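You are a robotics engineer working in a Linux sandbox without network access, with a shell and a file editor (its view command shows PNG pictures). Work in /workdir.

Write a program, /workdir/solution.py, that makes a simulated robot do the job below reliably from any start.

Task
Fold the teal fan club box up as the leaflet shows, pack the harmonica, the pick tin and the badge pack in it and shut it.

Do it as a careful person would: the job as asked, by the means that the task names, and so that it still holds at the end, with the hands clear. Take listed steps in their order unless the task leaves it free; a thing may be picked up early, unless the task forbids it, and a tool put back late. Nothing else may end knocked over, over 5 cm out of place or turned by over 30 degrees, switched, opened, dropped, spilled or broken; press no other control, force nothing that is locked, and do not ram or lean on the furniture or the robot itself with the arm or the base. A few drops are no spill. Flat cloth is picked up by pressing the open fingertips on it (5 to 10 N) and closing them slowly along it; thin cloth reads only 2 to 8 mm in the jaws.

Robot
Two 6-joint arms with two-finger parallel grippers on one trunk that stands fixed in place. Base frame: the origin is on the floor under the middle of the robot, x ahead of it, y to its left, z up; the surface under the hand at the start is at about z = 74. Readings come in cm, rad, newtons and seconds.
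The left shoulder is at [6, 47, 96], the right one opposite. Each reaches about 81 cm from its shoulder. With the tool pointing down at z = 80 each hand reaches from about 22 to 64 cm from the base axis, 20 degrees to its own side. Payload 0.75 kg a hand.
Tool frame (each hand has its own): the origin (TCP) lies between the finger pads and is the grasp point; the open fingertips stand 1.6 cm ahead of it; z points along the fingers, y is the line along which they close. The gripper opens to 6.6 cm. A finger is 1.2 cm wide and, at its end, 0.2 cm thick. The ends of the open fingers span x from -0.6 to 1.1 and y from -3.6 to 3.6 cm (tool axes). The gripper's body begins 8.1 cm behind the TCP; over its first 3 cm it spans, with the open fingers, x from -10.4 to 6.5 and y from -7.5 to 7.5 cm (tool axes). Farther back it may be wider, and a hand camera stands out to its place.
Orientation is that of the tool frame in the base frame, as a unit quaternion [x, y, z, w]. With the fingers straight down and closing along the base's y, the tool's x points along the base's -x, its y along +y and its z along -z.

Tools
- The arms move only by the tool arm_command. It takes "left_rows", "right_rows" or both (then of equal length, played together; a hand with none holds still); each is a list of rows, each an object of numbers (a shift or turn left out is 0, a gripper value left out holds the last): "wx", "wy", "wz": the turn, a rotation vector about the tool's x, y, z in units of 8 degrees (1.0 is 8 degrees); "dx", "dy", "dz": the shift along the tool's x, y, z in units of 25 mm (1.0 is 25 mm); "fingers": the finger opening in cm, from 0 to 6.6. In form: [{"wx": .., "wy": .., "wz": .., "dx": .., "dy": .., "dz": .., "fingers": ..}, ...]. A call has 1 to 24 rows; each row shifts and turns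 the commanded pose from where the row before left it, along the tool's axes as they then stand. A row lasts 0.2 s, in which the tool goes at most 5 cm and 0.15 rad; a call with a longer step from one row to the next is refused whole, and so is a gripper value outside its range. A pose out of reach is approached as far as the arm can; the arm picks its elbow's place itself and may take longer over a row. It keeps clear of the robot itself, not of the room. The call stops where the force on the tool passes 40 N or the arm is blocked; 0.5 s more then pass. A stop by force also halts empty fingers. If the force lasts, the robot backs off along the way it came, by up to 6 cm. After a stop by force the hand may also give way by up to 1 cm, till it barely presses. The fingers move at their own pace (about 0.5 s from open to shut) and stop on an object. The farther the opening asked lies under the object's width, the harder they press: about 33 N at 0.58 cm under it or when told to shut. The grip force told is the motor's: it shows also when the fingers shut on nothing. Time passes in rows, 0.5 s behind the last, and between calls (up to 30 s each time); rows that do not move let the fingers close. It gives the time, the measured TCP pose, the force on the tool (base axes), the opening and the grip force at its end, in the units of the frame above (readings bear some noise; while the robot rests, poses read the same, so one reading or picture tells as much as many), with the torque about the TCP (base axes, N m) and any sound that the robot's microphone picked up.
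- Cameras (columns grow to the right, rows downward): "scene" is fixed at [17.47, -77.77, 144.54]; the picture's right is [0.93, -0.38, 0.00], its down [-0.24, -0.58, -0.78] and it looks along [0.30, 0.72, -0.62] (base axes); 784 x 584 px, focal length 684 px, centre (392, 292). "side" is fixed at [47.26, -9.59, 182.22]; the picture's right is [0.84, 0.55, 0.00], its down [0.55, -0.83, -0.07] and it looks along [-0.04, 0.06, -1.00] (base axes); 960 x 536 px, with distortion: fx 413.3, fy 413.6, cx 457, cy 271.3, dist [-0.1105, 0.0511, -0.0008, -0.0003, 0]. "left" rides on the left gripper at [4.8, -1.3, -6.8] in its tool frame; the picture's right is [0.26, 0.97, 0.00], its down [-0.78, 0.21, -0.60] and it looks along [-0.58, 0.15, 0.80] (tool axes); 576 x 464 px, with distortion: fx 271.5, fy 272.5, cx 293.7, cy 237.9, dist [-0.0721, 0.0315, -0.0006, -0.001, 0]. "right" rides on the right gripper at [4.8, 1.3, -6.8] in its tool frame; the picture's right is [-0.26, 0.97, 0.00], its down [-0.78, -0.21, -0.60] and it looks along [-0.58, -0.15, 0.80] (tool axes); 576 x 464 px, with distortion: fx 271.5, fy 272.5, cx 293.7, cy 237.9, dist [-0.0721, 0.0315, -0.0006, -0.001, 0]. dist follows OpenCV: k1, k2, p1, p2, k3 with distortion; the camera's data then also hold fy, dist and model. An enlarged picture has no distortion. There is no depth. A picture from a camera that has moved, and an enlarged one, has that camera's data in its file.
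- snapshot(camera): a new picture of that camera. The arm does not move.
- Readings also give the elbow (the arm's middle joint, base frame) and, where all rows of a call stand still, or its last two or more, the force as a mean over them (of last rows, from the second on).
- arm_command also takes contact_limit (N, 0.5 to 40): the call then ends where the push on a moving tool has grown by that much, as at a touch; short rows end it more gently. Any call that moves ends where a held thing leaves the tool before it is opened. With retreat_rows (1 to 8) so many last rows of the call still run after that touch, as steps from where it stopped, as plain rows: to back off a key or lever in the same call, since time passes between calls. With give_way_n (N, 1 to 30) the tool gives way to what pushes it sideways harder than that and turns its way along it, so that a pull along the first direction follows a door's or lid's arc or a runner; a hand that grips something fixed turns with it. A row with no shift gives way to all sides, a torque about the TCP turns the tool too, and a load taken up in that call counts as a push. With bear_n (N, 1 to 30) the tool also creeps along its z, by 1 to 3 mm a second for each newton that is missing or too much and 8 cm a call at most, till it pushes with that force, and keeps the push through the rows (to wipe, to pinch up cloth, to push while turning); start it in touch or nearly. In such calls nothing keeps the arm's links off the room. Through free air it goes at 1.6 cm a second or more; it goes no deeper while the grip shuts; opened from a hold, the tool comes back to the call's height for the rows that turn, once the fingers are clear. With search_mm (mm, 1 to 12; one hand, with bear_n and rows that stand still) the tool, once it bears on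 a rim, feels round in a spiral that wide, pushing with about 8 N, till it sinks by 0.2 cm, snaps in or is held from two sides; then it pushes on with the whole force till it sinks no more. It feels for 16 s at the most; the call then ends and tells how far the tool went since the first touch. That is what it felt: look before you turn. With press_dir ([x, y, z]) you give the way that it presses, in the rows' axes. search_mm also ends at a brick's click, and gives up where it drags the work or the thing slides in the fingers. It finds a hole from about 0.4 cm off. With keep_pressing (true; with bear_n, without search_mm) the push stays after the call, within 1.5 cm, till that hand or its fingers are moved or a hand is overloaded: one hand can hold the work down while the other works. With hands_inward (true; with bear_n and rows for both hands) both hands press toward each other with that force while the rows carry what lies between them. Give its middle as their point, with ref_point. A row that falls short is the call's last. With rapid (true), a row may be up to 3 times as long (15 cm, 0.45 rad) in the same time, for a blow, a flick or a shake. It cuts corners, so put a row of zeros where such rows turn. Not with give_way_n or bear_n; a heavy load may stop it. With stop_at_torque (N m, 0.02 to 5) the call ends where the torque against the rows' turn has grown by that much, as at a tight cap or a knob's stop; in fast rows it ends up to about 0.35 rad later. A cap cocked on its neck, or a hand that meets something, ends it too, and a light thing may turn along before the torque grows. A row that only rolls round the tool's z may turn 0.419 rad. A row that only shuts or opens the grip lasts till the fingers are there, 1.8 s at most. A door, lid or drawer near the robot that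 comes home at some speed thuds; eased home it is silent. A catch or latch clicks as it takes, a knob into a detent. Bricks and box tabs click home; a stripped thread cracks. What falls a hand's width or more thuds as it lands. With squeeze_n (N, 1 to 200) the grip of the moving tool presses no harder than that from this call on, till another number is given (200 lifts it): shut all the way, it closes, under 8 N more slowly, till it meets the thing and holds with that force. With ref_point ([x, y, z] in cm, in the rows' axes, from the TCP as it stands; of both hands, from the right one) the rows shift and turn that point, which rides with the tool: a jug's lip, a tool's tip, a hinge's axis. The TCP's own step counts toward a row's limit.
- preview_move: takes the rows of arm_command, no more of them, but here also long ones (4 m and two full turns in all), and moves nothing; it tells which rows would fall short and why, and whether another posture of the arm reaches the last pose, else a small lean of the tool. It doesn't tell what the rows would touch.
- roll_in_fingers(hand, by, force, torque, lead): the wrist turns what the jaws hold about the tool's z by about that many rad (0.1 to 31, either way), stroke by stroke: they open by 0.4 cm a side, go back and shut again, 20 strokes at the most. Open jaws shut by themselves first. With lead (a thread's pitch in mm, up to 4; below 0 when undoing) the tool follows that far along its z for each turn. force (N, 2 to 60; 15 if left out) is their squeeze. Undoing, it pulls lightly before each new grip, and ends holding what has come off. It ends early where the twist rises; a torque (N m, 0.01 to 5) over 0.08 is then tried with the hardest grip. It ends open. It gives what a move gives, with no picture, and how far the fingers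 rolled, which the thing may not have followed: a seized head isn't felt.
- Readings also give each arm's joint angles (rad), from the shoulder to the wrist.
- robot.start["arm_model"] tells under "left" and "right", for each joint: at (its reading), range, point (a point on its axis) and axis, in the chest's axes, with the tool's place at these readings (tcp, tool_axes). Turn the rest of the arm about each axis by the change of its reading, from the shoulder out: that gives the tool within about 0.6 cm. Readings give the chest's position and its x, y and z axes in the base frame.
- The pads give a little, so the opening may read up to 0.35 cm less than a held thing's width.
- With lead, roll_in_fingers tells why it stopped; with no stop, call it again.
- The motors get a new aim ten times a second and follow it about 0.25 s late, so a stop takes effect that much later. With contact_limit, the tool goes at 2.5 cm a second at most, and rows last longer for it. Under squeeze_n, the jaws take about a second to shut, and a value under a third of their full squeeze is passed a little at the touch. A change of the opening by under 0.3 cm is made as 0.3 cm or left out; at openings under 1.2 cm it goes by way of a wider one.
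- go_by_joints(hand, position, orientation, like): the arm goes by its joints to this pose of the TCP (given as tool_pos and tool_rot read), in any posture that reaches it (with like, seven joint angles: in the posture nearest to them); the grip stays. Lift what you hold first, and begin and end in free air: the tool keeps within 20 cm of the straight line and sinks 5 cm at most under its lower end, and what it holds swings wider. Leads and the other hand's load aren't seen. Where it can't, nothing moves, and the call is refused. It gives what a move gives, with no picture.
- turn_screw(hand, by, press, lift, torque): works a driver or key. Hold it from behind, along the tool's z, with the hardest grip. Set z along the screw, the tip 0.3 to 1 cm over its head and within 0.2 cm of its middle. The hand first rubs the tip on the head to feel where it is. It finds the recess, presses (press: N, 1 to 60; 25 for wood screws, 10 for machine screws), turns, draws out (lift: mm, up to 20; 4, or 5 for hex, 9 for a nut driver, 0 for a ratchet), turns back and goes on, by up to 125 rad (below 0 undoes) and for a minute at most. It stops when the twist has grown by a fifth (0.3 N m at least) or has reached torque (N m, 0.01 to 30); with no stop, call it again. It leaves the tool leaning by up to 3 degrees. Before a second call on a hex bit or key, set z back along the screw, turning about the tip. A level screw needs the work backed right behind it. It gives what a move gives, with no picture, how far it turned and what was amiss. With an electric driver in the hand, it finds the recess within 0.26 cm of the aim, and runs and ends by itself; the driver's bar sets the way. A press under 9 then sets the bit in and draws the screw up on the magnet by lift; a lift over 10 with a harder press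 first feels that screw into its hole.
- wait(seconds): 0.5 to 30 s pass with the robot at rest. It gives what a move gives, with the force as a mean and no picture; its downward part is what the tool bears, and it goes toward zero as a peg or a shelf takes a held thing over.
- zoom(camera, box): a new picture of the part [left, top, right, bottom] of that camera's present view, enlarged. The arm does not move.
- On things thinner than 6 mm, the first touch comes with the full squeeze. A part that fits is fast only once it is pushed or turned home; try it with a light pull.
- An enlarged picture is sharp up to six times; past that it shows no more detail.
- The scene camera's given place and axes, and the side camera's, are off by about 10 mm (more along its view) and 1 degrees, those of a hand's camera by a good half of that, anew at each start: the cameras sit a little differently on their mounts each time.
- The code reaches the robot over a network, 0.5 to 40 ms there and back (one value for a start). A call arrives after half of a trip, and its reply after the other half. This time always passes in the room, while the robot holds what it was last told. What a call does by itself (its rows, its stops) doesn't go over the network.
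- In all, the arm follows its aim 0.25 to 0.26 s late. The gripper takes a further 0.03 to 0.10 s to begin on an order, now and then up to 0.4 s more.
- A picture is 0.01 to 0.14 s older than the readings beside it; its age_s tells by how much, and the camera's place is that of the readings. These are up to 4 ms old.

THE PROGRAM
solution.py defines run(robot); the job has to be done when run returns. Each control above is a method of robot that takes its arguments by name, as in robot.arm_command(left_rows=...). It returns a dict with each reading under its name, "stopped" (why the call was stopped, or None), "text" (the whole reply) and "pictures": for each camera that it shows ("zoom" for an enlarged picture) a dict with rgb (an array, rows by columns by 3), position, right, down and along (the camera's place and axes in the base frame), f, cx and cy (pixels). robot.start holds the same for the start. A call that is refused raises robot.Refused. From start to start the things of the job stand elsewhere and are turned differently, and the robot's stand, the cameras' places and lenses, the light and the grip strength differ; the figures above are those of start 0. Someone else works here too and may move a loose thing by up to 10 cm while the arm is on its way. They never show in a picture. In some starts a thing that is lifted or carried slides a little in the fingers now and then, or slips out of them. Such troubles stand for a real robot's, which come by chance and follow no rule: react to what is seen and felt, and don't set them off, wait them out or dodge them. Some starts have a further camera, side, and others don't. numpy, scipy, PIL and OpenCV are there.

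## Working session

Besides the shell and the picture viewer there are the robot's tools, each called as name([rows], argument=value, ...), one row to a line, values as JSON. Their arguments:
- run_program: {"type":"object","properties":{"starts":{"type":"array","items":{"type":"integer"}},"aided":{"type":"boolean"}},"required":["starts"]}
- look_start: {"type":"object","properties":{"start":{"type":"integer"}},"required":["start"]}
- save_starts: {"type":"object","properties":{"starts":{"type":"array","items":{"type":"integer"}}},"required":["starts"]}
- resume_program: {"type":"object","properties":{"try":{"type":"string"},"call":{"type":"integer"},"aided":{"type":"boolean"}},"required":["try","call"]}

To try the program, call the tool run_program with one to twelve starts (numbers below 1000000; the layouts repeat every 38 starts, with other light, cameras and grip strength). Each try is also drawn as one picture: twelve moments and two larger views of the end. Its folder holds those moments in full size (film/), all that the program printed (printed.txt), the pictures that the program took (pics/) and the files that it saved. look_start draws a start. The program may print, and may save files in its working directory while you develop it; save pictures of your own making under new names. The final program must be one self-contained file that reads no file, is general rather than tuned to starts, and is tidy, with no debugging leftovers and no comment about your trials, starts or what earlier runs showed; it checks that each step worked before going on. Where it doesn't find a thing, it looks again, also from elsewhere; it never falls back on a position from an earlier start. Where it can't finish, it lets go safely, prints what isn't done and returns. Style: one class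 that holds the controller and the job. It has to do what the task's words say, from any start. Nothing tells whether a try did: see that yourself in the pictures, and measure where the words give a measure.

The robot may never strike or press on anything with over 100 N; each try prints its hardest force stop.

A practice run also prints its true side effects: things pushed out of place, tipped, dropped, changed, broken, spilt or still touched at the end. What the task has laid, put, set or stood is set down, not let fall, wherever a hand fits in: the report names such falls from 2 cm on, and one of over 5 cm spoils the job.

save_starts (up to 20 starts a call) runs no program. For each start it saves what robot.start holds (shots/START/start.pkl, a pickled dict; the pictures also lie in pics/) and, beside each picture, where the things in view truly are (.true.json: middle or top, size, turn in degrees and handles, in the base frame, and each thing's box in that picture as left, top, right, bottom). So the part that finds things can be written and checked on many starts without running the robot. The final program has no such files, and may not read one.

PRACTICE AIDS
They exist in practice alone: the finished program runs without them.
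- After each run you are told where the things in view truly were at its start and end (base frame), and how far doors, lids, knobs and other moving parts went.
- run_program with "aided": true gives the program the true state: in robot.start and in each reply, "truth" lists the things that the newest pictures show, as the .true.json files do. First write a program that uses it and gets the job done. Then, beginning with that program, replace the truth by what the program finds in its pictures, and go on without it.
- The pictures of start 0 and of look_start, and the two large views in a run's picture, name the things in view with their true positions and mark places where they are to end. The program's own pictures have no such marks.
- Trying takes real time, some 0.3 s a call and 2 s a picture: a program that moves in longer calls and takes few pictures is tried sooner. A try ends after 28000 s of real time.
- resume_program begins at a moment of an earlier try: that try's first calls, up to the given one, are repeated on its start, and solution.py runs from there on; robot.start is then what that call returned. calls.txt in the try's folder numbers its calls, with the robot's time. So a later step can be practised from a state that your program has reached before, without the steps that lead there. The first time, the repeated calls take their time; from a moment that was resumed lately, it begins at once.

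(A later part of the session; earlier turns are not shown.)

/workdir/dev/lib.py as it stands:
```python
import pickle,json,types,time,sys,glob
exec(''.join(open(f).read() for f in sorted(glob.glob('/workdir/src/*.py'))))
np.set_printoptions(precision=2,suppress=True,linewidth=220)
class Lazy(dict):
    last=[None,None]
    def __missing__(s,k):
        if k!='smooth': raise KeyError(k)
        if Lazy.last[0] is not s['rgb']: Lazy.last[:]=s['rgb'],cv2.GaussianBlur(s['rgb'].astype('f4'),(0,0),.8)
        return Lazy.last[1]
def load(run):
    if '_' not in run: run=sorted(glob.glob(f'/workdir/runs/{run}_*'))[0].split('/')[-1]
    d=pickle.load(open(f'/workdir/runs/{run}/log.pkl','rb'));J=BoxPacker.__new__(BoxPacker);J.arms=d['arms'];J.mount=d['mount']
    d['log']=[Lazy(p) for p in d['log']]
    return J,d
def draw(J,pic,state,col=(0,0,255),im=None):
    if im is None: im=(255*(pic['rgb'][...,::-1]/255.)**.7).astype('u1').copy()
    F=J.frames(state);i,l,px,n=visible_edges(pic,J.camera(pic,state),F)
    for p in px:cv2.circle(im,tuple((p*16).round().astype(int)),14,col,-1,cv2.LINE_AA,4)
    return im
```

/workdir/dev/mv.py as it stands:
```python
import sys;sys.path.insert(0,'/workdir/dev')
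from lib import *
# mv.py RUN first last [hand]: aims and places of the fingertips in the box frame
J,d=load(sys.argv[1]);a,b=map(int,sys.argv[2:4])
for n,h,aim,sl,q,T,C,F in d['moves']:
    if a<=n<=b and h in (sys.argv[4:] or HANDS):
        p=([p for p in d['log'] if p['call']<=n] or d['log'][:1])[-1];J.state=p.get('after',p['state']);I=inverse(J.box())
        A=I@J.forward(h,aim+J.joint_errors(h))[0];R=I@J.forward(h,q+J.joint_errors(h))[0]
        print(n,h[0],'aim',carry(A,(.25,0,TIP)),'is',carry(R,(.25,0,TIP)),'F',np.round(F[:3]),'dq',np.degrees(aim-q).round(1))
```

```bash
cd /workdir; cat src/c_job.py
```

```text
    # ------------------------------------------------------------ looking

    def look(self, camera):
        """Correct the estimate by a picture; where that is unclear, the scene camera has to bear the estimate out."""
        picture, before = self.snap(camera), self.state[:2].copy()
        if not self.correct(picture):
            if not self.correct(self.snap("scene"), search=False) or np.linalg.norm(self.state[:2] - before) > 1.5:
                raise Hitch("the box is not as expected")
        return picture

    def tip(self, hand, side=0):
        """Box-frame place of the fingertip on that side of the tool, or of the point between both."""
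        return carry(inverse(self.box()) @ self.tool(hand), (0.25, side * self.width(hand) / 2, TIP))

    def clear_height(self, start, end):
        """The height at which a TCP passes over the card from one place to another."""
        own = self.frames()[EDGE_PANEL]
        card = np.einsum("nij,nj->ni", own[:, :3, :3], EDGE_PLACE) + own[:, :3, 3]
        gaps = np.linalg.norm(card[:, None, :2] - np.linspace(start, end, 12)[:, :2], axis=2).min(1)
        return np.max(card[gaps < 7, 2] + 2.2, initial=TABLE + 9) + TIP

    def hop(self, hand, pose, fingers=None):
        """Go to a pose by way of a height that is clear of the box."""
        way = [self.tool(hand), pose.copy()]
        height = self.clear_height(way[0][:3, 3], pose[:3, 3])
        if np.linalg.norm(way[0][:2, 3] - pose[:2, 3]) < 1 and abs(rotvec(way[0][:3, :3] @ pose[:3, :3].T)).max() < 0.1:
            way = []
        else:
            self.learnt[hand] = np.zeros((2, 6))
        for point in way:
            point[2, 3] = max(point[2, 3], height)
        self.move(hand, way + [pose], fingers=fingers, rest=1)

    def park(self, hand):
        sign = 1 if hand == "left" else -1
        home, high = frame(attitude((0, 0), -20 * sign), (30, 32 * sign, 100)), self.tool(hand)
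        if np.linalg.norm(high[:3, 3] - home[:3, 3]) > 3:
            high[2, 3] = max(high[2, 3], TABLE + 16, self.clear_height(high[:3, 3], home[:3, 3]))
            self.move(hand, [high, home])
            self.synchronise(hand)

    def inspect(self, hand, spot, spin, lean=(0, 0), height=11):
        self.hop(hand, self.place((*spot, height), lean, spin), OPEN)
        return self.look(hand)

    def measure(self, hand, names, views):
        """Look from one view (spot, spin, lean, height) after another till these folds have been seen."""
        for spot, spin, lean, height in views:
            if self.reaches(hand, self.place((*spot, height), lean, spin)):
                self.inspect(hand, spot, spin, lean, height)
                if max(map(self.doubt, names), default=0) < 4:
                    return True
        return False

    def reaching_lean(self, hand, spot):
        """The lean with which a hand reaches a spot of the box."""
        away = (carry(self.box(), (*spot, 0)) - self.arms[hand]["points"][0])[:2] @ self.box()[:2, :2]
        return unit(away) * np.clip(2 * (np.linalg.norm(away) - 47), 0, 28)

    def survey(self, panel, names):
        """See a panel from several sides, with either hand, till these folds have been seen."""
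        middle = carry(self.frames()[NAMES.index(panel)], (*PANELS[panel][3].mean(0), 0))
        height, middle = self.clear_height(middle, middle) - TABLE + 1, carry(inverse(self.box()), middle)[:2]
        for hand, other in (HANDS[::-1], HANDS):
            self.park(other)
            spots = [(middle + 2 * polar(spin), spin) for spin in (-90, 90, 0, 180, 45, -45)]
            if self.measure(hand, names, [(spot, spin, self.reaching_lean(hand, spot), height) for spot, spin in spots]):
                return True
        return False

    def overlook(self):
        """A picture of the right camera from high above the box."""
        view = frame(attitude((-10, 0), 0), (np.clip(self.state[0] - 6, 30, 40), np.clip(self.state[1], -30, -8), 103))
        self.move("right", [view], fingers=OPEN, rest=2)
        return self.snap("right")

    def study(self, hand, views):
        """Learn an arm's errors by seeing the box from several postures."""
        x, y = self.state[:2]
        for ahead, aside, z, lean, spin in views:
            pose = frame(attitude(lean, spin), (np.clip(x + ahead, 30, 42), y + aside, z))
            if self.reaches(hand, pose):
                self.move(hand, [pose], fingers=OPEN, rest=2)
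                self.look(hand)
        self.sight_fingers(self.snap(hand))

    def find_blank(self):
        pictures = [self.label(name, self.robot.start["pictures"][name]) for name in self.fixed_cameras + list(HANDS)]
        self.locate_box(pictures, np.arange(-84, 85, 3))
        for picture in pictures:
            self.correct(picture)
        for hand in HANDS:
            self.synchronise(hand)

    def study_right(self):
        self.park("left")
        self.study("right", [(-6, -6, 88, (0, 0), 0), (-6, 4, 86, (15, 15), -60), (-4, -12, 84, (25, -10), 40),
                             (-8, -2, 84, (-10, 20), 110), (-4, -14, 88, (0, 0), 170), (-8, 6, 83, (0, 30), 60)])

    def study_left(self):
        self.bring(40, -21)
        self.park("right")
        self.study("left", [(-8, 22, 90, (5, -10), -50), (-4, 20, 87, (25, -20), 20), (-8, 18, 86, (0, -35), -100),
                            (-8, 20, 88, (15, -15), -170), (-8, 16, 85, (30, -25), -50)])
        self.park("left")

    # ------------------------------------------------------------ holding and moving the box

    def bear_on(self, hand, pose, press):
        """Come down onto the card with the tool at pose, and bear on it."""
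        self.move(hand, [frame(origin=0.6 * Z) @ pose], pace=1.5, rest=1)
        self.settle(hand, 0.15)
        self.pin(hand, pose, press)

    def hold_down(self, hand, spot, lean, spin):
        """Pin the box to the table with the shut fingers, as hard as the force limit safely allows."""
        if not self.holding[hand]:
            self.hop(hand, self.place((*spot, 6), lean, spin), 0)
            self.look(hand)
            self.bear_on(hand, self.place((*spot, 0.25), lean, spin), 10)
            pose, press = self.holding[hand]
            self.pin(hand, pose, press + np.clip(27 - self.load(hand), -5, 12))

    def lift_off(self, hand, height=8):
        pose = self.tool(hand)
        self.move(hand, [frame(origin=0.6 * Z) @ pose], pace=0.5)
        self.move(hand, [frame(origin=height * Z) @ pose])

    def draw_back(self, hand, length=8):
        self.move(hand, [self.tool(hand) @ frame(origin=-length * Z)], 1.5)

    def slide(self, goal):
        """Press the open right fingertips on the floor and slide the blank near a place."""
        for attempt in range(6):
            lean = self.reaching_lean("right", (0, -4))
            self.inspect("right", (0, -4), 90, lean, 7)
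            start, way = self.state[BOX].copy(), goal - self.state[:2]
            self.note("slide")
            if np.linalg.norm(way) < 2 + attempt / 2:
                return
            hold = self.place((0, -4, 0.15), lean, 90)
            self.bear_on("right", hold, 8)
            landed = self.tool("right")[:2, 3]
            shares = np.linspace(0, 1, 9)[1:, None] ** (1, 0.6 if way[1] < 0 else 1.6)
            self.move("right", [frame(origin=(*share * way, 0)) @ hold for share in shares], 1.0,
                      press=8, push=6 * unit(way) @ self.box()[:2, :2], rest=1, may_stop=True)
            self.state[:2] = start[:2] + self.tool("right")[:2, 3] - landed
            self.note("slid")
            self.loosen_box(1.2, 5)
            self.lift_off("right", 4)
        raise Hitch("the blank could not be slid into reach")

    def panel(self, name, angles):
        """A panel's frame within the box frame, with some fold angles changed."""
        state = self.state.copy()
        for crease, angle in angles.items():
            state[3 + CREASES.index(crease)] = angle
        return inverse(self.box()) @ self.frames(state)[NAMES.index(name)]

    def on_panel(self, name, angles, point, spin):
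        """The pose in which the jaws lie along a panel, the fingertips at a point of the flat blank."""
        upright = rot(PANELS[name][2], -90) @ attitude((0, 0), spin)
        return self.box() @ self.panel(name, angles) @ frame(upright, (*point, 0)) @ frame(origin=(-0.25, 0, -TIP))

    def on_side(self, name, beyond=0):
        """The right hand's pose on a standing side; once the front wall is locked, that is quite upright."""
        return self.on_panel(name, {name: (90.5 if self.clicks else 87) + beyond}, (SIGN[name] * 10.5, -0.5), 90)

    def pinch_side(self, name, squeeze):
        """From just above a standing side, take it between the right jaws.  Gives the pose in the box frame."""
        hold = self.on_side(name)
        self.move("right", [hold], 1.5, rest=1)
        self.settle("right")
        self.grip("right", 0, 6, squeeze_n=squeeze)
        return inverse(self.box()) @ hold

    def view_side(self, name):
        self.hop("right", frame(origin=6 * Z) @ self.on_side(name), OPEN)
        self.look("right")

    def steer(self, goal, name):
        """Pinch a standing side with the right hand and bring the box to a place."""
        for attempt in range(6):
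            self.view_side(name)
            start = self.state[BOX].copy()
            if (abs(goal - start) < np.multiply((0.8, 0.8, 2.5), 1 + attempt / 3)).all():
                return
            hold = self.pinch_side(name, 25)
            shares = np.linspace(0, 1, 9)[1:, None] ** (1, 0.6 if goal[1] < start[1] else 1.6, 1)
            self.move("right", [self.box(start + share * (goal - start)) @ hold for share in shares], 1.0, rest=2)
            self.settle("right", 0.2)
            self.note("steered")
            self.state[BOX] = goal
            self.loosen_box(0.8, 3)
            self.grip("right", 4)
            self.lift_off("right", 5)
        raise Hitch("the box could not be brought into reach")

    def bring(self, x, y):
        """Bring the box to a place where the hands can work on it; once a side stands, square to the robot."""
        if (abs((x, y, 0) - self.state[BOX]) < (1.3, 1.3, 4)).all():
            return
        for hand in HANDS:
            if self.holding[hand]:
                self.lift_off(hand, 9)
        self.park("left")
        standing = [name for name in SIDES if self.fold(name) > 55]
        if standing:
            self.steer(np.array([x, y, 0]), standing[0])
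        else:
            self.slide(np.array([x, y]))

    # ------------------------------------------------------------ folding with one hand

    def astride(self, spot, out, spin, roll, width):
        """The pose with the inner fingertip on a spot; a positive roll lifts the finger that lies towards out."""
        inner = -np.sign(polar(spin + 90) @ out)
        part = (0.25, inner * (width / 2 + 0.25 * (roll > 0)), TIP)
        return self.place((*(spot - 0.25 * (roll > 0) * out), self.ground - 0.004 * max(roll, 0)), roll * out, spin, part)

    def land_astride(self, spot, out, spin, tilt, opening, aside=0):
        """Set one right fingertip on the card and the other beyond the panel that is to be folded."""
        def above(height):
            return frame(origin=height * Z) @ self.astride(spot + aside * out, out, spin, tilt, opening)

        self.ground = 0.15
        self.hop("right", above(4 + 2 * aside), opening)
        self.look("right")
        if aside:
            self.move("right", [above(2.5)], 1.5)
        self.bear_on("right", self.astride(spot, out, spin, tilt, opening), 10)
        self.ground = np.clip(self.tip("right", -np.sign(polar(spin + 90) @ out))[2], -0.4, 0.5)

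    def bear_astride(self, spot, out, spin, roll, width, pace, fingers=None, inward=4, **options):
        """Move astride while the inner fingertip pins the card, and keep the push well under the force limit."""
        arrived = self.move("right", [self.astride(spot, out, spin, roll, width)], pace, fingers, 1,
                            press=10, push=-inward * out, firm=True, may_stop=True, **options)
        self.ground += np.clip((self.load("right") - 21) / 45, -0.15, 0.25) if arrived else 0.2

    def pinch_and_roll(self, out, spin, span, angle, most, limit):
        """Shut the jaws on a panel's edge, roll about the inner fingertip and let go.  Gives the angle reached."""
        inner = -np.sign(polar(spin + 90) @ out)
        opening, squeeze = (span - 0.5) * (angle < 4), 6 if angle < 25 else 12
        self.grip("right", opening, 7, squeeze_n=squeeze)
        self.note("closed")
        spot, width = self.tip("right", inner)[:2], self.width("right")
        if self.squeeze("right") < 2 or width < 0.12:
            return None
        angle = 82 if width < 1 else max(angle + 6, np.degrees(np.arccos(min(1, width / span))))
        roll = np.clip(limit - angle, 5, most)
        inward = 12 if out[0] > 0 else 4  # a roll that takes the shoulder back thrusts the fingers outward
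        self.bear_astride(spot, out, spin, 0, width, 0.8, inward=inward)
        self.grip("right", opening, 2, squeeze_n=squeeze + 3)
        self.bear_astride(spot, out, spin, roll, width, 0.8, inward=inward)
        self.note("rolled")
        if self.squeeze("right") < 2 or self.width("right") < 0.12:
            angle = None
        spot, width = self.tip("right", inner)[:2] + 0.25 * out, self.width("right")
        wide = min(OPEN, max(width + 1, span * polar(springback((angle or 0) + roll))[0] + 1.5))
        self.move("right", [self.astride(spot, out, spin, roll / 2, width)], 1.2, press=8, may_stop=True)
        self.move("right", [self.astride(spot, out, spin, max(0, roll / 2 - 4), wide), self.astride(spot, out, spin, 0, wide)],
                  1.2, wide, press=8, may_stop=True)
        return angle and angle + roll

    def let_go_and_see(self, name, angle, spread, crease, out, spin):
        self.loosen_box(1.2, 3)
        self.expect(name, angle, spread)
        self.lift_off("right")
        self.synchronise("right")
        across, beyond = np.degrees(np.arctan2(out[1], out[0])), crease + 4 * out
        views = [(crease - 4 * out, spin, (0, 0), 11), (beyond, across, self.reaching_lean("right", beyond), 10)]
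        self.measure("right", [name], views[::1 if angle > 45 else -1] + [(crease - 7 * out, spin, 15 * out, 11)])
        self.note("seen " + name)
        self.est()

    def ratchet(self, name, crease, out, spin, span, goal, inset, station):
        """With the right hand alone, work a panel up off the table till it rests at about goal degrees or more."""
        for tilt in (-2.2, -2.8, -1.7, -2.2, -3.4, -2.2, -1.2, -2.8, -2.2, -4):
            if self.doubt(name) < 4 and self.fold(name) > goal - 4:
                return
            if np.linalg.norm(self.state[:2] - station) > 4:
                self.bring(*station)
            angle = self.fold(name)
            self.land_astride(crease - inset * out, out, spin, tilt * (angle < 4), min(OPEN, span + inset + 0.5))
< truncated lines 286-632 >
...      """From high above, see that no card stands out round the box and that its lid lies level."""
        def teal_within(margin):
            corners = list(itertools.product((-8.3 - margin, 8.3 + margin), (-8.8 - margin, 8.8 + margin), (0, 5.3)))
            return covered(teal, project(picture, self.camera(picture), carry(self.box(), corners))).sum()

        for name in ("back", "flap", "near wing", "far wing"):
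            self.expect(name, 90, 1)
        self.expect("lid", 89, 4)
        self.loosen_box(0.8, 2)
        picture = self.overlook()
        teal = tealness(picture["smooth"]) > 0.12
        fits = self.correct(picture)
        self.note(f"shut? {fits} lid {self.fold('lid'):.1f} {self.doubt('lid'):.1f} out {teal_within(5) / max(1, teal_within(1)):.3f}")
        return fits and self.fold("lid") > 84 and teal_within(5) < 1.03 * teal_within(1)

    def shut(self):
        if self.fold("back") + self.fold("lid") < 70:
            self.bring(35, -10)
        for name in ("back", "lid"):
            self.expect(name, self.fold(name), 6)
        self.survey("lid", ["back", "lid"])
        self.note("lid seen")
        self.est()
        if self.fold("back") + self.fold("lid") < 162:
            self.swing_lid()
            self.tuck_flap()
        else:
            self.hop("right", frame(origin=3 * Z) @ self.on_lid(90, 80), OPEN)
        for press in (0, 4, 8):
            self.move("right", [self.on_lid(90, 90)], 0.5, rest=1, press=press, push=(0, 2))
            self.note(f"press {press}")
            if self.lag("right")[2] > -0.45:
                break
        self.dwell()
        self.lift_off("right", 20)
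        self.park("left")
        self.note("shut")
        if not self.is_shut():
            for name, angle in (("back", 72), ("lid", 60), ("flap", 40)):
                self.expect(name, angle, 15)
            raise Hitch("the lid does not stay shut")

    # ------------------------------------------------------------ the gifts

    def spot_gift(self, name, picture, near=None):
        """Fit a gift to a picture of the left camera, anywhere below it or within 3 cm of a place."""
        pose, wood = self.camera(picture), self.wood["left"]
        if near is None:
            evidence = np.maximum(0, gift_evidence(name, from_above(picture, pose, TABLE + 2.2), wood))
            yaws, top = np.arange(0, 180, 10), gift_corners(name, np.zeros(4))[None, :4]
            below = (np.linalg.norm(MAP_XY - pose[:2, 3], axis=2) < 1.3 * (pose[2, 3] - TABLE)) & (MAP_XY[..., 0] > STAND[0])
            scores = np.array([silhouette_score(evidence, top, Z, yaw) for yaw in yaws]) * below
            best, row, column = np.unravel_index(scores.argmax(), scores.shape)
            near = *MAP_XY[row, column], TABLE + BOARD / 2, yaws[best]
        evidence = gift_evidence(name, picture["smooth"], wood)

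        def pixels(place, scale=1):
            corners = gift_corners(name, place)
            return project(picture, pose, corners + (scale - 1) * (corners - corners.mean(0)))

        def score(place):
            return covered(evidence, pixels(place)).sum() if -0.3 < place[2] - TABLE < BOARD + 0.3 else -np.inf

        sight = near[:3] - pose[:3, 3]
        place = climb(score, near, [(1, 0, 0, 0), (0, 1, 0, 0), (*sight / sight[2], 0), (0, 0, 0, 12)])
        own, around = (covered(evidence, pixels(place, scale)) > 0 for scale in (1, 1.5))
        if in_view(picture, pixels(place)).sum() < 6 or own.mean() < 0.5 or around.sum() > 1.3 * own.sum():
            return None
        return place if covered(is_ground(picture["smooth"], wood), pixels(place, 1.5)).mean() > 0.17 else None

    def slid_by(self, name, picture):
        """How far along its length the gift in the left hand lies off the middle of the fingers."""
        evidence, camera = gift_evidence(name, picture["smooth"], self.wood["left"]), self.camera(picture)
        held = self.tool("left") @ inverse(self.gift_grasp(name, np.zeros(4), 0))

        def score(offset):
            pose = held @ about(Z, rot(Y, offset[3])) @ frame(origin=offset[:3])
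            return covered(evidence, project(picture, camera, carry(pose, gift_corners(name, np.zeros(4))))).sum()

        return climb(score, np.zeros(4), np.diag((1, 0.1, 0.4, 8)))[0]

    def find_gift(self, name):
        """Look for a gift from above, from one place after another, till two views agree on it."""
        def seen_from(x, y, spin, near=None):
            pose = frame(attitude((-12, -18 * (y < 5)), spin), (np.clip(x, 30, 44), np.clip(y, -2, 42), 98))
            if not self.reaches("left", pose):
                return None
            self.hop("left", pose, OPEN)
            return self.spot_gift(name, self.snap("left"), near)

        last = [self.gifts[name][:2] - (8, 0)] if name in self.gifts else []
        spots = last + [(36, 22), (30, -2), (42, 12), (42, 34), (30, 12), (30, 36), (38, -2), (44, 22)]
        for spot, spin in itertools.product(spots, (0, -60)):
            first = seen_from(*spot, spin)
            for turned in () if first is None else (-25, 25):
                place = seen_from(first[0] - 8, first[1], turned, first)
                if place is not None:
                    self.gifts[name] = place
                    return place
        raise Hitch(f"the {name} was not found")

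    def gift_grasp(self, name, place, tilt):
        """The left hand's pose on a gift that rests at place on one of its long edges, tilted by tilt."""
        rise = GIFTS[name][0][1] / 2 * abs(polar(tilt)[1])
        return (frame(rot(Z, place[3]) @ rot(X, tilt), place[:3] + rise * Z) @ frame(rot(Y, 16) @ DOWN, 0.55 * Z)
                @ frame(origin=(-0.25, 0, -TIP)))

    def choose_grasp(self, name, place):
        """The way round (added to its yaw) and the least tilt with which the left hand reaches a gift."""
        def stretch(turned):
            wrist = carry(self.gift_grasp(name, place + (0, 0, 0, turned), 0), (0, 0, -20))
            return abs(np.linalg.norm(wrist - self.arms["left"]["points"][1]) - 40)

        for tilt in (0, 8, -8, 16, -16, 24, -24, 32, -32):
            for turned in sorted((0, 180), key=stretch):
                grasp = self.gift_grasp(name, place + (0, 0, 0, turned), tilt)
                if all(self.reaches("left", frame(origin=height * Z) @ grasp) for height in (0, 9.2)):
                    return turned, tilt
        raise Hitch(f"the {name} is out of reach")

    def holds_gift(self):
        return self.squeeze("left") > 3 and self.width("left") > 1.3

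    def hover(self, name):
        """Come to rest with the open left fingers just over a gift, following it if it is moved meanwhile."""
        place, heights = self.gifts[name], []
        for _ in range(10):
            if not heights:
                place = self.find_gift(name) if place is None else place
                turned, tilt = self.choose_grasp(name, place)
                by_the_walls = abs(carry(inverse(self.box()), place[:3])[:2]).max() < 13
                place, heights = place + (0, 0, 0, turned), [8, 5.5] if by_the_walls else [8, 4.5, 2.7]
            place[2] = TABLE + BOARD
            self.hop("left", frame(origin=heights[0] * Z) @ self.gift_grasp(name, place, tilt), OPEN)
            if len(heights) == 1:
                self.settle("left", 0.15)
            aimed, place = place, self.spot_gift(name, self.snap("left"), place)
            self.note(f"{name} at {place}", "left")
            if place is None:
                heights = []
            elif len(heights) > 1:
                heights.pop(0)
            elif np.linalg.norm((place - aimed)[:2]) < 0.5:
                return place, tilt
        raise Hitch(f"the {name} does not lie still")

    def fetch(self, name):
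        """Feel for what a gift lies on, take it across its width with the left hand and lift it over the walls."""
        def at(underside):
            return self.gift_grasp(name, np.array([*place[:2], underside, place[3]]), tilt)

        place, tilt = self.hover(name)
        self.grip("left", min(OPEN, GIFTS[name][0][1] + 1.3), 2)
        self.move("left", [at(TABLE + BOARD + 2)], 0.8, rest=1)
        for underside in TABLE + np.array([1.7, 0.7, 0, -0.6, -1.1]):
            self.move("left", [at(underside)], 0.6, rest=1)
            if self.lag("left")[2] < -0.45 and self.load("left") > 6:
                break
        underside -= self.lag("left")[2] - 0.45
        self.note(f"felt {underside:.2f}", "left")
        if underside > TABLE + BOARD + 0.7:
            raise Hitch(f"the fingers did not get down beside the {name}")
        self.move("left", [at(underside)], 0.6, rest=1)
        self.grip("left", 0, 6, squeeze_n=22)
        self.note("gripped", "left")
        if not self.holds_gift():
            raise Hitch(f"the {name} was not gripped")
        self.fetched_at = at(underside)
        self.learnt["left"] = np.zeros((2, 6))
        self.move("left", [at(underside + 2)], 0.6)
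        self.move("left", [at(TABLE + 10)], 1.5)

    def slot(self, name):
        u, v, yaw = GIFTS[name][1]
        return np.array([*carry(self.box(), (u, v, HALF)), self.state[2] + yaw])

    def packed(self, name, place):
        """Whether a gift lies in the box, clear of the wings, the flap and the places of the gifts still to come."""
        def outline(gift, where):
            return carry(inverse(self.box()), gift_corners(gift, where))[:4, :2].astype("f4")

        own, later = outline(name, place), list(GIFTS)[list(GIFTS).index(name) + 1:]
        in_the_way = any(cv2.intersectConvexConvex(own, outline(other, self.slot(other)))[0] > 1 for other in later)
        return (own > (-7.6, -8.4)).all() and (own < (7.6, 7.2)).all() and not in_the_way

    def check_packed(self, name):
        for spot, spin, lean in (((-2, 1.5), 90, (8, -20)), ((-1, 2), 0, (0, -25)), ((0, 4), -90, (10, -12))):
            if self.reaches("left", self.place((*spot, 14), lean, spin)):
                place = self.spot_gift(name, self.inspect("left", spot, spin, lean, 14), self.slot(name))
                self.note(f"{name} lies at {place}", "left")
                if place is not None and self.packed(name, place):
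                    return
        raise Hitch(f"the {name} does not lie in its place")

    def pack(self, name):
        """Carry a gift into its place in the box, set it down and see that it lies there."""
        def above(height, slid=0):
            place = self.slot(name) - (*slid * polar(self.slot(name)[3]), 0, 0)
            return frame(origin=height * Z) @ self.gift_grasp(name, place, GIFTS[name][2])

        self.bring(35, -10)
        self.park("right")
        if self.packed(name, self.find_gift(name)):
            return
        self.fetch(name)
        self.move("left", [above(10)], 2.0, rest=1)
        self.gifts[name] = self.slot(name)
        self.look("left")
        self.move("left", [above(6.5)], rest=1)
        slid = np.clip(self.slid_by(name, self.snap("left")), -2.5, 2.5)
        self.move("left", [above(6, slid)], rest=1)
        self.settle("left", 0.15)
        self.note(f"over {slid:.2f}", "left")
        self.move("left", [above(-0.15, slid)], 0.8, rest=1, may_stop=True)
        self.note("down", "left")
        if not self.holds_gift():
            raise Hitch(f"the {name} slipped out of the fingers")
        if self.tool("left")[2, 3] > above(2.6)[2, 3]:
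            raise Hitch(f"the {name} did not get down into the box")
        self.fetched_at = None
        self.grip("left", min(OPEN, self.width("left") + 0.9), 4)
        self.draw_back("left", 8)
        self.loosen_box(0.3, 1)
        self.check_packed(name)

    # ------------------------------------------------------------ the job

    def withdraw(self):
        """Let go safely and take both hands clear."""
        if self.fetched_at is not None and self.holds_gift():
            pose, self.fetched_at = self.fetched_at, None
            self.hop("left", pose)
        self.fetched_at = None
        for hand in HANDS:
            if self.tool(hand)[2, 3] < TABLE + 24:
                self.grip(hand, min(OPEN, max(4.5, self.width(hand) + 1)))
                self.draw_back(hand, 7)
            self.synchronise(hand)
        for hand in HANDS:
            self.park(hand)

    def recover(self, creases):
        """Withdraw, find the box again and measure anew the folds that were being worked on."""
        self.withdraw()
        for name in creases:
            self.expect(name, self.fold(name), 18)
        pictures = [self.overlook()] + [self.snap(name) for name in self.fixed_cameras]
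        self.locate_box(pictures, self.state[2] + np.arange(-45, 46, 3))
        for picture in pictures[::-1]:
            self.correct(picture, search=False)
        self.survey("floor", [])
        for name in creases:
            if self.doubt(name) > 4:
                self.survey(SEARCHED_WITH.get(name, name), [name])
        self.note("recovered")
        self.est()

    def plan(self):
        """The steps: what each is called, what does it, its arguments, and the creases that it works on."""
        yield "see the blank", self.study_right, (), []
        yield "fold up the sides", self.raise_sides, (), SIDES
        yield "see the box with the left hand", self.study_left, (), []
        yield "crease the inner wall", self.crease_inner_wall, (), ["inner"]
        for end in ("back", "front"):
            yield f"fold in the {end} ears", self.fold_ears, (end,), [f"{side} {end} ear" for side in SIDES]
        yield "raise the front wall", self.raise_front, (), ["front", "inner"]
        yield "lock the front wall", self.lock_front, (), ["front", "inner"]
        yield "fold the flap", self.crease_flap, (), ["flap"]
        for side in ("far", "near"):
            yield f"fold the {side} wing", self.raise_wing, (side,), [side + " wing"]
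        yield "raise the back wall", self.raise_back, (), ["back", "lid"]
        for name in GIFTS:
            yield f"pack the {name}", self.pack, (name,), []
        yield "shut the lid", self.shut, (), ["back", "lid", "flap"]

    def attempt(self, title, step, arguments, creases):
        for tries in range(5):
            try:
                if tries:
                    self.recover(creases)
                return step(*arguments)
            except (Hitch, self.robot.Refused) as hitch:
                print(f"{title}: {hitch}")
                self.note("hitch")
        raise Trouble

    def run(self):
        steps = list(self.plan())
        try:
            self.find_blank()
            while steps:
                self.attempt(*steps[0])
                steps.pop(0)
        except (Trouble, self.robot.Refused):
            print("Not done:", "; ".join(step[0] for step in steps))
        try:
            self.withdraw()
        except (Trouble, self.robot.Refused) as trouble:
            print("The hands could not be parked:", trouble)
```

```bash
cd /workdir; sed -n 284,635p src/c_job.py
```

```text
            angle = self.fold(name)
            self.land_astride(crease - inset * out, out, spin, tilt * (angle < 4), min(OPEN, span + inset + 0.5))
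            for most in (24, 48, 48, 48, 48)[int(angle >= 4):]:
                reached = self.pinch_and_roll(out, spin, span, angle, most, goal / 0.6 + 30)
                angle = springback(reached) if reached else angle
                if not reached or angle >= goal:
                    break
            self.grip("right", OPEN)
            self.let_go_and_see(name, angle, 14, crease, out, spin)
        raise Hitch(f"the {name} panel could not be raised")

    def crimp(self, name, crease, out, span, least):
        """With one fingertip pinning the card, bend a standing panel right over with the other, and hold it there."""
        spot, aside = crease - 0.88 * span * out, 0.25 * span
        self.land_astride(spot, out, 90, 0, OPEN, aside)
        for roll, opening in ((6, 1.42 * span), (12, 1.28 * span), (30, 1.28 * span)):
            self.bear_astride(spot, out, 90, roll, min(OPEN, opening), 0.6, min(OPEN, opening), squeeze_n=12)
        self.note("leant")
        for opening in np.linspace(1.16 * span, least, 8):
            self.bear_astride(spot, out, 90, 30, opening, 0.3, opening, squeeze_n=12)
            self.note("crimp", "right", opening < least + 0.1)
            if self.squeeze("right") > 5 and opening < 0.75 * span:
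                break
        self.dwell()
        self.ground += 0.3
        for opening in (4.5, OPEN):
            self.move("right", [self.astride(spot, out, 90, 12 * (OPEN - opening), opening)], 0.8, opening, may_stop=True)
        self.let_go_and_see(name, 78, 7, crease, out, 90)

    def stand_up(self, name, crease, span, station):
        """Fold a side or a wing till it stays nearly upright."""
        out = np.sign(crease) * (1, 0)
        for tries, good in enumerate((82, 82, 79, 77, 75) if name in SIDES else (87, 87, 86, 85, 84)):
            if self.doubt(name) < 4 and self.fold(name) > good:
                return
            self.bring(*station)
            self.ratchet(name, crease, out, 90, span, 56, 1.1, station)
            self.crimp(name, crease, out, span, (0.47 if name in SIDES else 0.43) * span - 0.25 * min(tries, 2))
        raise Hitch(f"the {name} panel does not stay upright")

    def raise_sides(self):
        """The side that is the easier to reach comes first; by it the box is then turned square."""
        for name in SIDES[::1 if self.state[2] > 12 else -1]:
            x = 40 if name == "near" else 36 + 0.12 * max(0, -self.state[2])
            self.stand_up(name, np.array([8.15 * SIGN[name], 0]), 5.0, (x, -21.5))

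    def raise_wing(self, side):
        self.stand_up(side + " wing", np.array([7.82 * SIGN[side], -21.5]), 4.05, (40.5, -11))

    def crease_inner_wall(self):
        self.bring(40, -21)
        self.ratchet("inner", np.array([0.5, 14.32]), Y[:2], 0, 4.78, 48, 0.3, (40, -21))

    def crease_flap(self):
        self.bring(40.5, -11)
        self.ratchet("flap", np.array([0, -29.8]), -Y[:2], 0, 4.15, 55, 1.1, (40.5, -11))

    def straighten(self, name):
        """Pinch a side and bring it back upright."""
        self.view_side(name)
        self.pinch_side(name, 15)
        self.move("right", [self.on_side(name, 12)], 0.8, rest=2)
        self.grip("right", 3)
        self.lift_off("right", 7)
        self.note("straight")
        self.loosen_box(0.4, 1.5)
        self.expect(name, 81, 4)

    # ------------------------------------------------------------ folding with both hands

    def touching(self, panel, point, depth, lean, spin, finger=0, opening=0):
        """The pose in which the last depth cm of a finger (0: both, shut) touch a panel's outer face, the tip over point."""
        normal = attitude(lean, spin).T @ panel[:3, 2]
        corners = np.array([(a * (0.5 + 0.37 * t), b, -t) for t in (0, depth) for a in (-1, 1)
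                            for b in (np.multiply((0.1 * t, 0.2 + 0.44 * t), finger) if finger else
                                      np.multiply((-1, 1), 0.2 + 0.44 * t))])
        return self.place(carry(panel, (*point, -HALF - (corners @ normal).max())), lean, spin,
                          (0.25, finger * opening / 2, TIP))

    def fold_ear(self, side, end):
        """Push an ear round with one fingertip, low down so that its side stays upright."""
        name, sign, way, opening = f"{side} {end} ear", SIGN[side], SIGN[end], 3.4
        if end == "back":
            hand, tries, rest = "right", (141, 146, 150), 60
            views = [((sign * 5, -5), -90, (0, 12), 11), ((sign * 2, -3), -90, (10 * sign, 12), 11)]
        else:
            hand, tries, rest = "left", (143, 147, 151), 52
            views = [((sign * 5, 13), 20, (15, -28), 11), ((sign * 3, 15), 90, (15, -28), 11)]

        def at(angle):
            stretch = np.interp(angle, (35, 85), (0, 1)) * (name == "far front ear")
            return self.touching(self.panel(name, {name: angle}), (sign * (9.0 + stretch), way * 12.7), 2.5,
                                 (15 * stretch, -34 * way), -90 * way + sign * way * np.clip(angle - 100, 0, 33), sign * way, opening)

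        for last in tries:
            first = self.fold(name)
            aside = 1.8 * self.box()[:3, :3] @ (polar(first) * (sign, way) @ [X, Y])
            self.hop(hand, frame(origin=8 * Z + aside) @ at(first), opening)
            self.look(hand)
            self.move(hand, [frame(origin=5 * Z + aside) @ at(first)], 1.5, rest=1)
            self.settle(hand, 0.2)
            self.move(hand, [frame(origin=aside) @ at(first)], 1.5, rest=1)
            self.move(hand, [at(angle) for angle in np.linspace(first, last, 13)], 1.0, rest=1)
            self.dwell()
            self.note("pushed", hand)
            self.move(hand, [at(angle) for angle in np.linspace(last, 45, 5)[1:]], 1.5)
            self.lift_off(hand, 7)
            self.loosen_box(0.3, 1.5)
            self.expect(name, 55, 20)
            self.expect(side, self.fold(side), 3)
            seen = self.measure(hand, [name], views)
            self.note("ear", hand)
            self.est()
            if seen and self.fold(name) > rest:
                return
        raise Hitch(f"the {name} does not stay folded in")

    def fold_ears(self, end):
        """One hand pins the box while the other folds both ears at one end."""
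        if end == "back":
            self.bring(39, -20)
            self.hop("right", self.place((0, -10, 14), (0, 10), -90))
            self.hold_down("left", (0, 11.2), (12, -30), 0)
        else:
            self.bring(35.5, -20)
            self.hold_down("right", (0, -4), (0, 20), -90)
        for side in SIDES:
            if self.doubt(f"{side} {end} ear") > 4 or self.fold(f"{side} {end} ear") < 70:
                self.fold_ear(side, end)
        self.lift_off("left" if end == "back" else "right", 9)
        self.park("left")

    def jaw(self, v, w, lean, opening, side):
        """The left hand's pose, jaws across the front wall, with the inner (side -1) or outer fingertip at v, w."""
        return self.place((0, v, w), (0, -lean), 0, (0.25, side * opening / 2, TIP))

    def raise_front(self):
        """Take the inner wall by its faces and lift the front wall with it, then push that upright from behind."""
        def on_arc(front):
            return (8.66, 0) + 5.66 * polar(front) + 2.8 * polar(54)

        self.bring(35.5, -20)
        self.hold_down("right", (0, -3), (0, 25), -90)
        self.hop("left", self.jaw(*on_arc(0) + 8 * polar(54), 36, 0, 0), OPEN)
        self.look("left")
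        self.move("left", [self.jaw(*on_arc(0), 36, 0, 0)], 1.2, 5.4, 1)
        self.grip("left", 0, 6, squeeze_n=14)
        self.note("pinched", "left")
        self.move("left", [self.jaw(*on_arc(front), 36, 0, 0) for front in range(10, 61, 10)], 0.8, rest=1)
        self.note("lifted", "left")
        arc = [self.jaw(*(8.66, 0) + 4.0 * polar(angle), 36, OPEN, 1) for angle in range(15, 106, 10)]
        self.grip("left", 3, 1)
        self.move("left", [self.jaw(v, w, 36, OPEN, 1) for v, w in ((17.5, 4), (17, 1.4), (14.5, 0.8))], 1.2, OPEN)
        self.move("left", arc, 1.0, rest=1)
        self.note("up", "left")
        self.move("left", arc[:1:-1] + [self.jaw(*(8.66, 0) + 16 * polar(42), 36, OPEN, 1)], 1.5)
        self.lift_off("right", 4)
        self.expect("front", 45, 12)
        self.expect("inner", self.fold("inner"), 10)
        self.expect("top", 2, 2)
        for side in SIDES:
            self.expect(side, self.fold(side) - 4, 6)
            self.expect(side + " front ear", 82, 4)
        seen = self.measure("left", ["front", "inner"], [((-3, 19), 0, (15, -25), 11), ((3, 19), 90, (10, -25), 11)])
        self.note("raised", "left")
        self.est()
        if not seen or self.fold("front") < 30:
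            raise Hitch("the front wall does not stay up")

    def roll_inner_wall(self):
        """Roll the inner wall over the ears with one left fingertip, while the other stays behind the front wall."""
        def spot(top, inner):
            return carry(self.panel("inner", {"front": 90, "top": top, "inner": inner}), (0, 18.1, -HALF))[1:]

        def jaw(tip, lean, opening):
            return self.place((-3.6, *tip), (0, -lean), 0, (0.25, -opening / 2, TIP))

        self.hold_down("right", (4.2, -2.5), (0, 20), -90)
        self.hop("left", jaw((17, 11), 42, 4.2), 4.2)
        self.look("left")
        self.est()
        self.move("left", [jaw((15.5, 7), 42, 4.2)], 1.0, rest=1)
        self.settle("left", 0.15)
        rise = np.interp(self.fold("top") + self.fold("inner"), (30, 90), (1.2, 0))
        sweep = (9.5, 6.7 + rise / 2), (7.6, 6.5 + rise), (6.2, 6.1 + rise), (5.7, 5.7 + rise / 2)
        self.move("left", [jaw(tip, 42, 4.2) for tip in sweep], 0.6, rest=1)
        self.note("over", "left")
        for angles in ((8, 88), (11, 100), (11, 116), (22, 120), (35, 120), (47, 121), (56, 121)):
            tip = spot(*angles)
            span = (9.2, 1.4) - tip
            lean, opening = np.clip(np.degrees(np.arctan2(-span[1], span[0])), 0, 42), min(5.3, np.linalg.norm(span))
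            self.move("left", [jaw(tip, lean, opening)], 0.6, opening, 2, 3, squeeze_n=200, may_stop=True)
            self.note(f"roll {angles} over {self.tip('left', -1)[2] - tip[1]:.2f}", "left", angles in ((8, 88), (11, 100), (35, 120)))
            if self.tip("left", -1)[2] > tip[1] + 1.7:
                raise Hitch("the inner wall came to lie on the ears")
        self.move("left", [jaw((7.75, 1.5), 0, 1.2)], 0.6, 1.2, 2, may_stop=True)
        self.expect_front(89.5, 52, 122, 2)
        self.loosen_box(0.2, 0.6)

    def expect_front(self, front, top, inner, spread):
        for name, angle in (("front", front), ("top", top), ("inner", inner)):
            self.expect(name, angle, spread)
        for side in SIDES:
            self.expect(side, 88.5 if front > 85 else 83, min(spread, 4))
            self.expect(side + " front ear", 89.6 if front > 85 else 83, min(spread, 4))

    def press_tabs(self, pinch, v, push):
        """Bear on the top of the front wall with the right hand, and thrust the pinched walls down with the left."""
        def ridge(w):
            return self.place((6.8, v, w), (-19, 13), -90)

        def stroke(depth, press):
            self.move("left", [pinch @ frame(origin=depth * Z)], 0.3, rest=2, press=press, may_stop=True)
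            self.note(f"stroke {depth}", "left")

        self.move("right", [self.place((7, 3, 8), (-19, 13), -90)], fingers=OPEN, rest=2)
        self.look("right")
        self.grip("right", 0)
        for w in (7, 6.2):
            self.move("right", [ridge(w)], 1.5, rest=1)
        self.settle("right")
        for press in (3, 12, 20):
            self.move("right", [ridge(5.1)], 0.5, rest=2, press=press, push=(0, -press / 5), may_stop=True)
            self.note(f"press {press}")
        if self.tip("right")[2] < 4.4:
            return
        self.dwell()
        for depth, press in ((1.0, push), (-0.3, 0), (1.2, push + 2)):
            if not self.clicks:
                stroke(depth, press)
        if not self.clicks:
            self.move("right", [ridge(5.1)], 0.5, rest=2, press=35, push=(0, -5), may_stop=True)
            self.note("shove")
        if self.clicks:
            self.grip("left", 3)
            self.move("right", [ridge(5.0)], 0.5, rest=2, press=20, push=(0, -4), may_stop=True)
            self.dwell()
            self.draw_back("left", 6)
            self.note("seated")

    def lock_front(self):
        """Roll the inner wall in, pinch it against the ears, and press its tabs into their slots."""
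        if self.clicks:
            return
        self.bring(35, -11.5)
        for side in SIDES:
            self.straighten(side)
        self.checkpoint("straight")
        try:
            self.roll_inner_wall()
            pinch = self.place((-3.4, 8.35, 2.7), (33, 0), 0)
            self.move("left", [pinch], 0.6, rest=2, may_stop=True)
            self.lift_off("right", 7)
            for v, squeeze, push in ((8.12, 8, 12), (7.85, 6, 13), (8.4, 10, 14), (8.1, 14, 15)):
                self.grip("left", 0, 4, squeeze_n=squeeze)
                self.pin("left", pinch, 4)
                self.note("pinched", "left")
                self.press_tabs(pinch, v, push)
                if self.clicks:
                    break
                self.draw_back("right", 3)
        finally:
            self.expect_front(*((89.5, 92, 87.5, 1.5) if self.clicks else (51, 38, 67, 4.5)))
            self.loosen_box(0.6, 1.5)
        self.withdraw()
        self.note("locked")
        if not self.clicks:
            raise Hitch("the tabs did not click into their slots")

    def raise_back(self):
        """Take the flap by its faces and swing the lid and the back wall up with it."""
        def at(back):
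            flap = np.interp(back, (0, 50, 88), (first, 66, 30))
            return self.on_panel("flap", {"back": back, "lid": back / 11, "flap": flap}, (-2, -31.8), 0)

        self.bring(35, -10)
        self.park("right")
        self.hold_down("left", (0, 0), (5, -20), 0)
        first = self.fold("flap")
        self.hop("right", at(0) @ frame(origin=-5 * Z), 4.5)
        self.look("right")
        first = self.fold("flap")
        self.move("right", [at(0)], 1.5, rest=1)
        self.settle("right")
        self.grip("right", 0, 6, squeeze_n=14)
        self.move("right", [at(back) for back in np.linspace(0, 88, 13)[1:]], 1.2, rest=1)
        self.dwell()
        self.note("lifted")
        self.move("right", [at(back) for back in np.linspace(88, 50, 5)[1:]], 1.5, rest=1)
        self.grip("right", 5)
        self.draw_back("right", 6)
        self.expect("back", 33, 7)
        self.expect("lid", 15, 7)
        self.expect("flap", first - 3, 3)
        for side in SIDES:
            self.expect(side + " back ear", self.fold(side + " back ear"), 3)
        self.lift_off("left", 10)
        seen = self.survey("lid", ["back", "lid"])
        self.note("back")
        self.est()
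        if not seen or self.fold("back") + self.fold("lid") < 25:
            raise Hitch("the lid does not stay up")

    def on_lid(self, back, lid, reach=9.0):
        """The pose in which the right fingertips hold the lid at these angles, so far from its crease."""
        lean = np.interp(back + lid, (50, 110, 160), (30, 20, 15))
        return self.touching(self.panel("lid", {"back": back, "lid": lid}), (0, -13.66 - reach), 1.8, (0, lean), -90)

    def in_front(self, v, w):
        """The pose in which the left hand reaches a point from in front of the box."""
        return self.place((0, v, w), (0, -42), 0)

    def swing_lid(self):
        """Swing the lid over with the right hand, while the left bears on the front wall till the wings enter."""
        self.hop("left", self.in_front(12, 10), OPEN)
        self.look("left")
        self.move("left", [self.in_front(11, 7), self.in_front(8.3, 6.5)], 1.5, 0)
        self.bear_on("left", self.in_front(8.3, 5.3), 16)
        self.note("ridge", "left")
        back, lid = self.fold("back"), self.fold("lid")
        self.hop("right", frame(origin=-2.5 * self.box()[:3, 1] + 2 * Z * (back + lid > 90)) @ self.on_lid(back, lid, 14.3), OPEN)
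        for *angles, reach in ((0, 0, 14.3), (50, 20, 14.3), (65, 25, 14.3), (80, 28, 14), (88, 31, 11), (90, 40, 9)):
            self.move("right", [self.on_lid(*np.maximum(angles, (back, min(lid, 60))), reach)], 1.2, rest=1)
        self.note("lid 40")
        self.move("left", [self.in_front(v, w) for v, w in ((8.6, 6), (10.5, 5.6), (9.2, 3))], 1.0)
        self.move("right", [self.on_lid(90, angle) for angle in np.linspace(np.clip(lid, 47, 62), 67, 4)], 0.6, rest=1)
        self.note("lid 67")

    def tuck_flap(self):
        """Catch the flap's edge on the back of the left fingers, push it round, and lower it behind the front wall."""
        def under_edge(flap, depth):
            v, w = carry(self.panel("flap", {"back": 90, "lid": 67, "flap": flap}), (0, -33.95, -HALF))[1:]
            return v + 0.25 - 0.32 * depth, w - depth

        way = [under_edge(*pair) for pair in np.linspace((min(self.fold("flap"), 60) - 3, 1.3), (111, 0.3), 5)]
        self.move("left", [self.in_front(*point) for point in [(12.5, 4), (12.5, way[0][1])] + way], 0.8, rest=1)
        self.note("tucked", "left")
        self.move("right", [self.on_lid(90, angle) for angle in (72, 76, 80)], 0.4, rest=1)
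        self.note("lid 80")
        self.move("left", [self.in_front(12, 7)], 1.0)
        self.move("right", [self.on_lid(90, 81)], 0.4, rest=1)
        self.note("lid 81")
        if self.lag("right")[2] < -0.7:
            self.expect("back", 80, 10)
            self.expect("lid", 48, 10)
            raise Hitch("the flap did not get behind the front wall")

    def is_shut(self):
        """From high above, see that no card stands out round the box and that its lid lies level."""
        def teal_within(margin):
            corners = list(itertools.product((-8.3 - margin, 8.3 + margin), (-8.8 - margin, 8.8 + margin), (0, 5.3)))
            return covered(teal, project(picture, self.camera(picture), carry(self.box(), corners))).sum()
```

```bash
cd /workdir; python3 dev/mv.py 071_start87 466 492 right; sed -n 465,495p runs/071_start87/calls.txt | cut -c1-200; ls runs/071_start87/pics | sed -n 1,400p | tail -40
```

```text
466 r aim [6.8  8.12 6.2 ] is [6.66 8.08 5.82] F [-10.  -9.   1.] dq [-0.  -0.6  0.5 -0.1 -0.5 -0.2]
467 r aim [6.8  8.12 6.2 ] is [6.61 7.86 5.81] F [ 4.  3. -4.] dq [-0.  -0.6  0.4  0.3 -0.9 -0.2]
468 r aim [6.8  8.12 6.2 ] is [6.97 7.95 6.45] F [12. 11. -3.] dq [ 0.2  0.6 -0.7  0.1  0.3  0. ]
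469 r aim [6.8  8.12 5.1 ] is [7.04 7.76 5.42] F [-4. -4.  9.] dq [ 0.5  0.6 -0.6 -0.1 -0.1  0.2]
470 r aim [6.8  8.12 5.1 ] is [7.03 7.75 5.34] F [-9. -6. 22.] dq [ 0.5  0.5 -0.5 -0.1 -0.1  0.2]
471 r aim [6.8  8.12 5.1 ] is [7.06 7.62 5.08] F [-5. -3. 27.] dq [ 0.6  0.4 -0.8 -0.1  0.2  0.3]
474 r aim [6.8  8.12 5.  ] is [7.07 7.64 5.02] F [-4. -2. 26.] dq [ 0.6  0.3 -0.7 -0.1  0.   0.3]
481 r aim [6.8  8.12 5.  ] is [7.75 5.94 2.61] F [ 4.  4. 12.] dq [ 1.9 -2.  -0.7  1.2  0.1  0.2]
482 r aim [10.08  4.66  9.12] is [10.25  4.42  9.02] F [-11.  -9.   0.] dq [ 0.3  0.  -0.3 -0.   0.1  0.2]
486 r aim [ -6.01 -20.89  24.25] is [ -5.87 -20.65  24.23] F [5. 4. 0.] dq [-0.1 -0.3  0.2 -0.2  0.3 -0.2]
489 r aim [-8.13 -0.5   8.35] is [-8.34 -0.7   8.21] F [-1. -1.  2.] dq [-0.2  0.1 -0.5  0.2  0.1 -0.3]
465 803.5 s arm_command
466 804.4 s arm_command
467 805.3 s arm_command
468 806.2 s arm_command
469 807.7 s arm_command
470 808.8 s arm_command
471 809.9 s arm_command
472 818.4 s wait
473 819.7 s arm_command
474 820.9 s arm_command
475 829.4 s wait
476 830.8 s arm_command
477 830.8 s snapshot
478 832.1 s arm_command
479 833.6 s arm_command
480 834.3 s go_by_joints
481 835.8 s arm_command
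482 837.5 s arm_command
483 838.2 s go_by_joints
484 841.6 s arm_command
485 842.3 s go_by_joints
486 846.5 s arm_command
487 847.2 s go_by_joints
488 847.2 s snapshot
489 850.3 s arm_command
490 850.3 s snapshot
491 850.5 s snapshot
492 851.8 s go_by_joints
493 852.9 s arm_command
494 854.4 s arm_command
495 855.1 s go_by_joints
513_right.json
513_right.png
530_scene.json
530_scene.png
541_scene.json
541_scene.png
543_right.json
543_right.png
544_scene.json
544_scene.png
552_right.json
552_right.png
553_scene.json
553_scene.png
554_side.json
554_side.png
557_scene.json
557_scene.png
561_right.json
561_right.png
562_scene.json
562_scene.png
563_side.json
563_side.png
567_right.json
567_right.png
568_scene.json
568_scene.png
572_scene.json
572_scene.png
580_right.json
580_right.png
581_scene.json
581_scene.png
582_side.json
582_side.png
584_right.json
584_right.png
585_scene.json
585_scene.png
```

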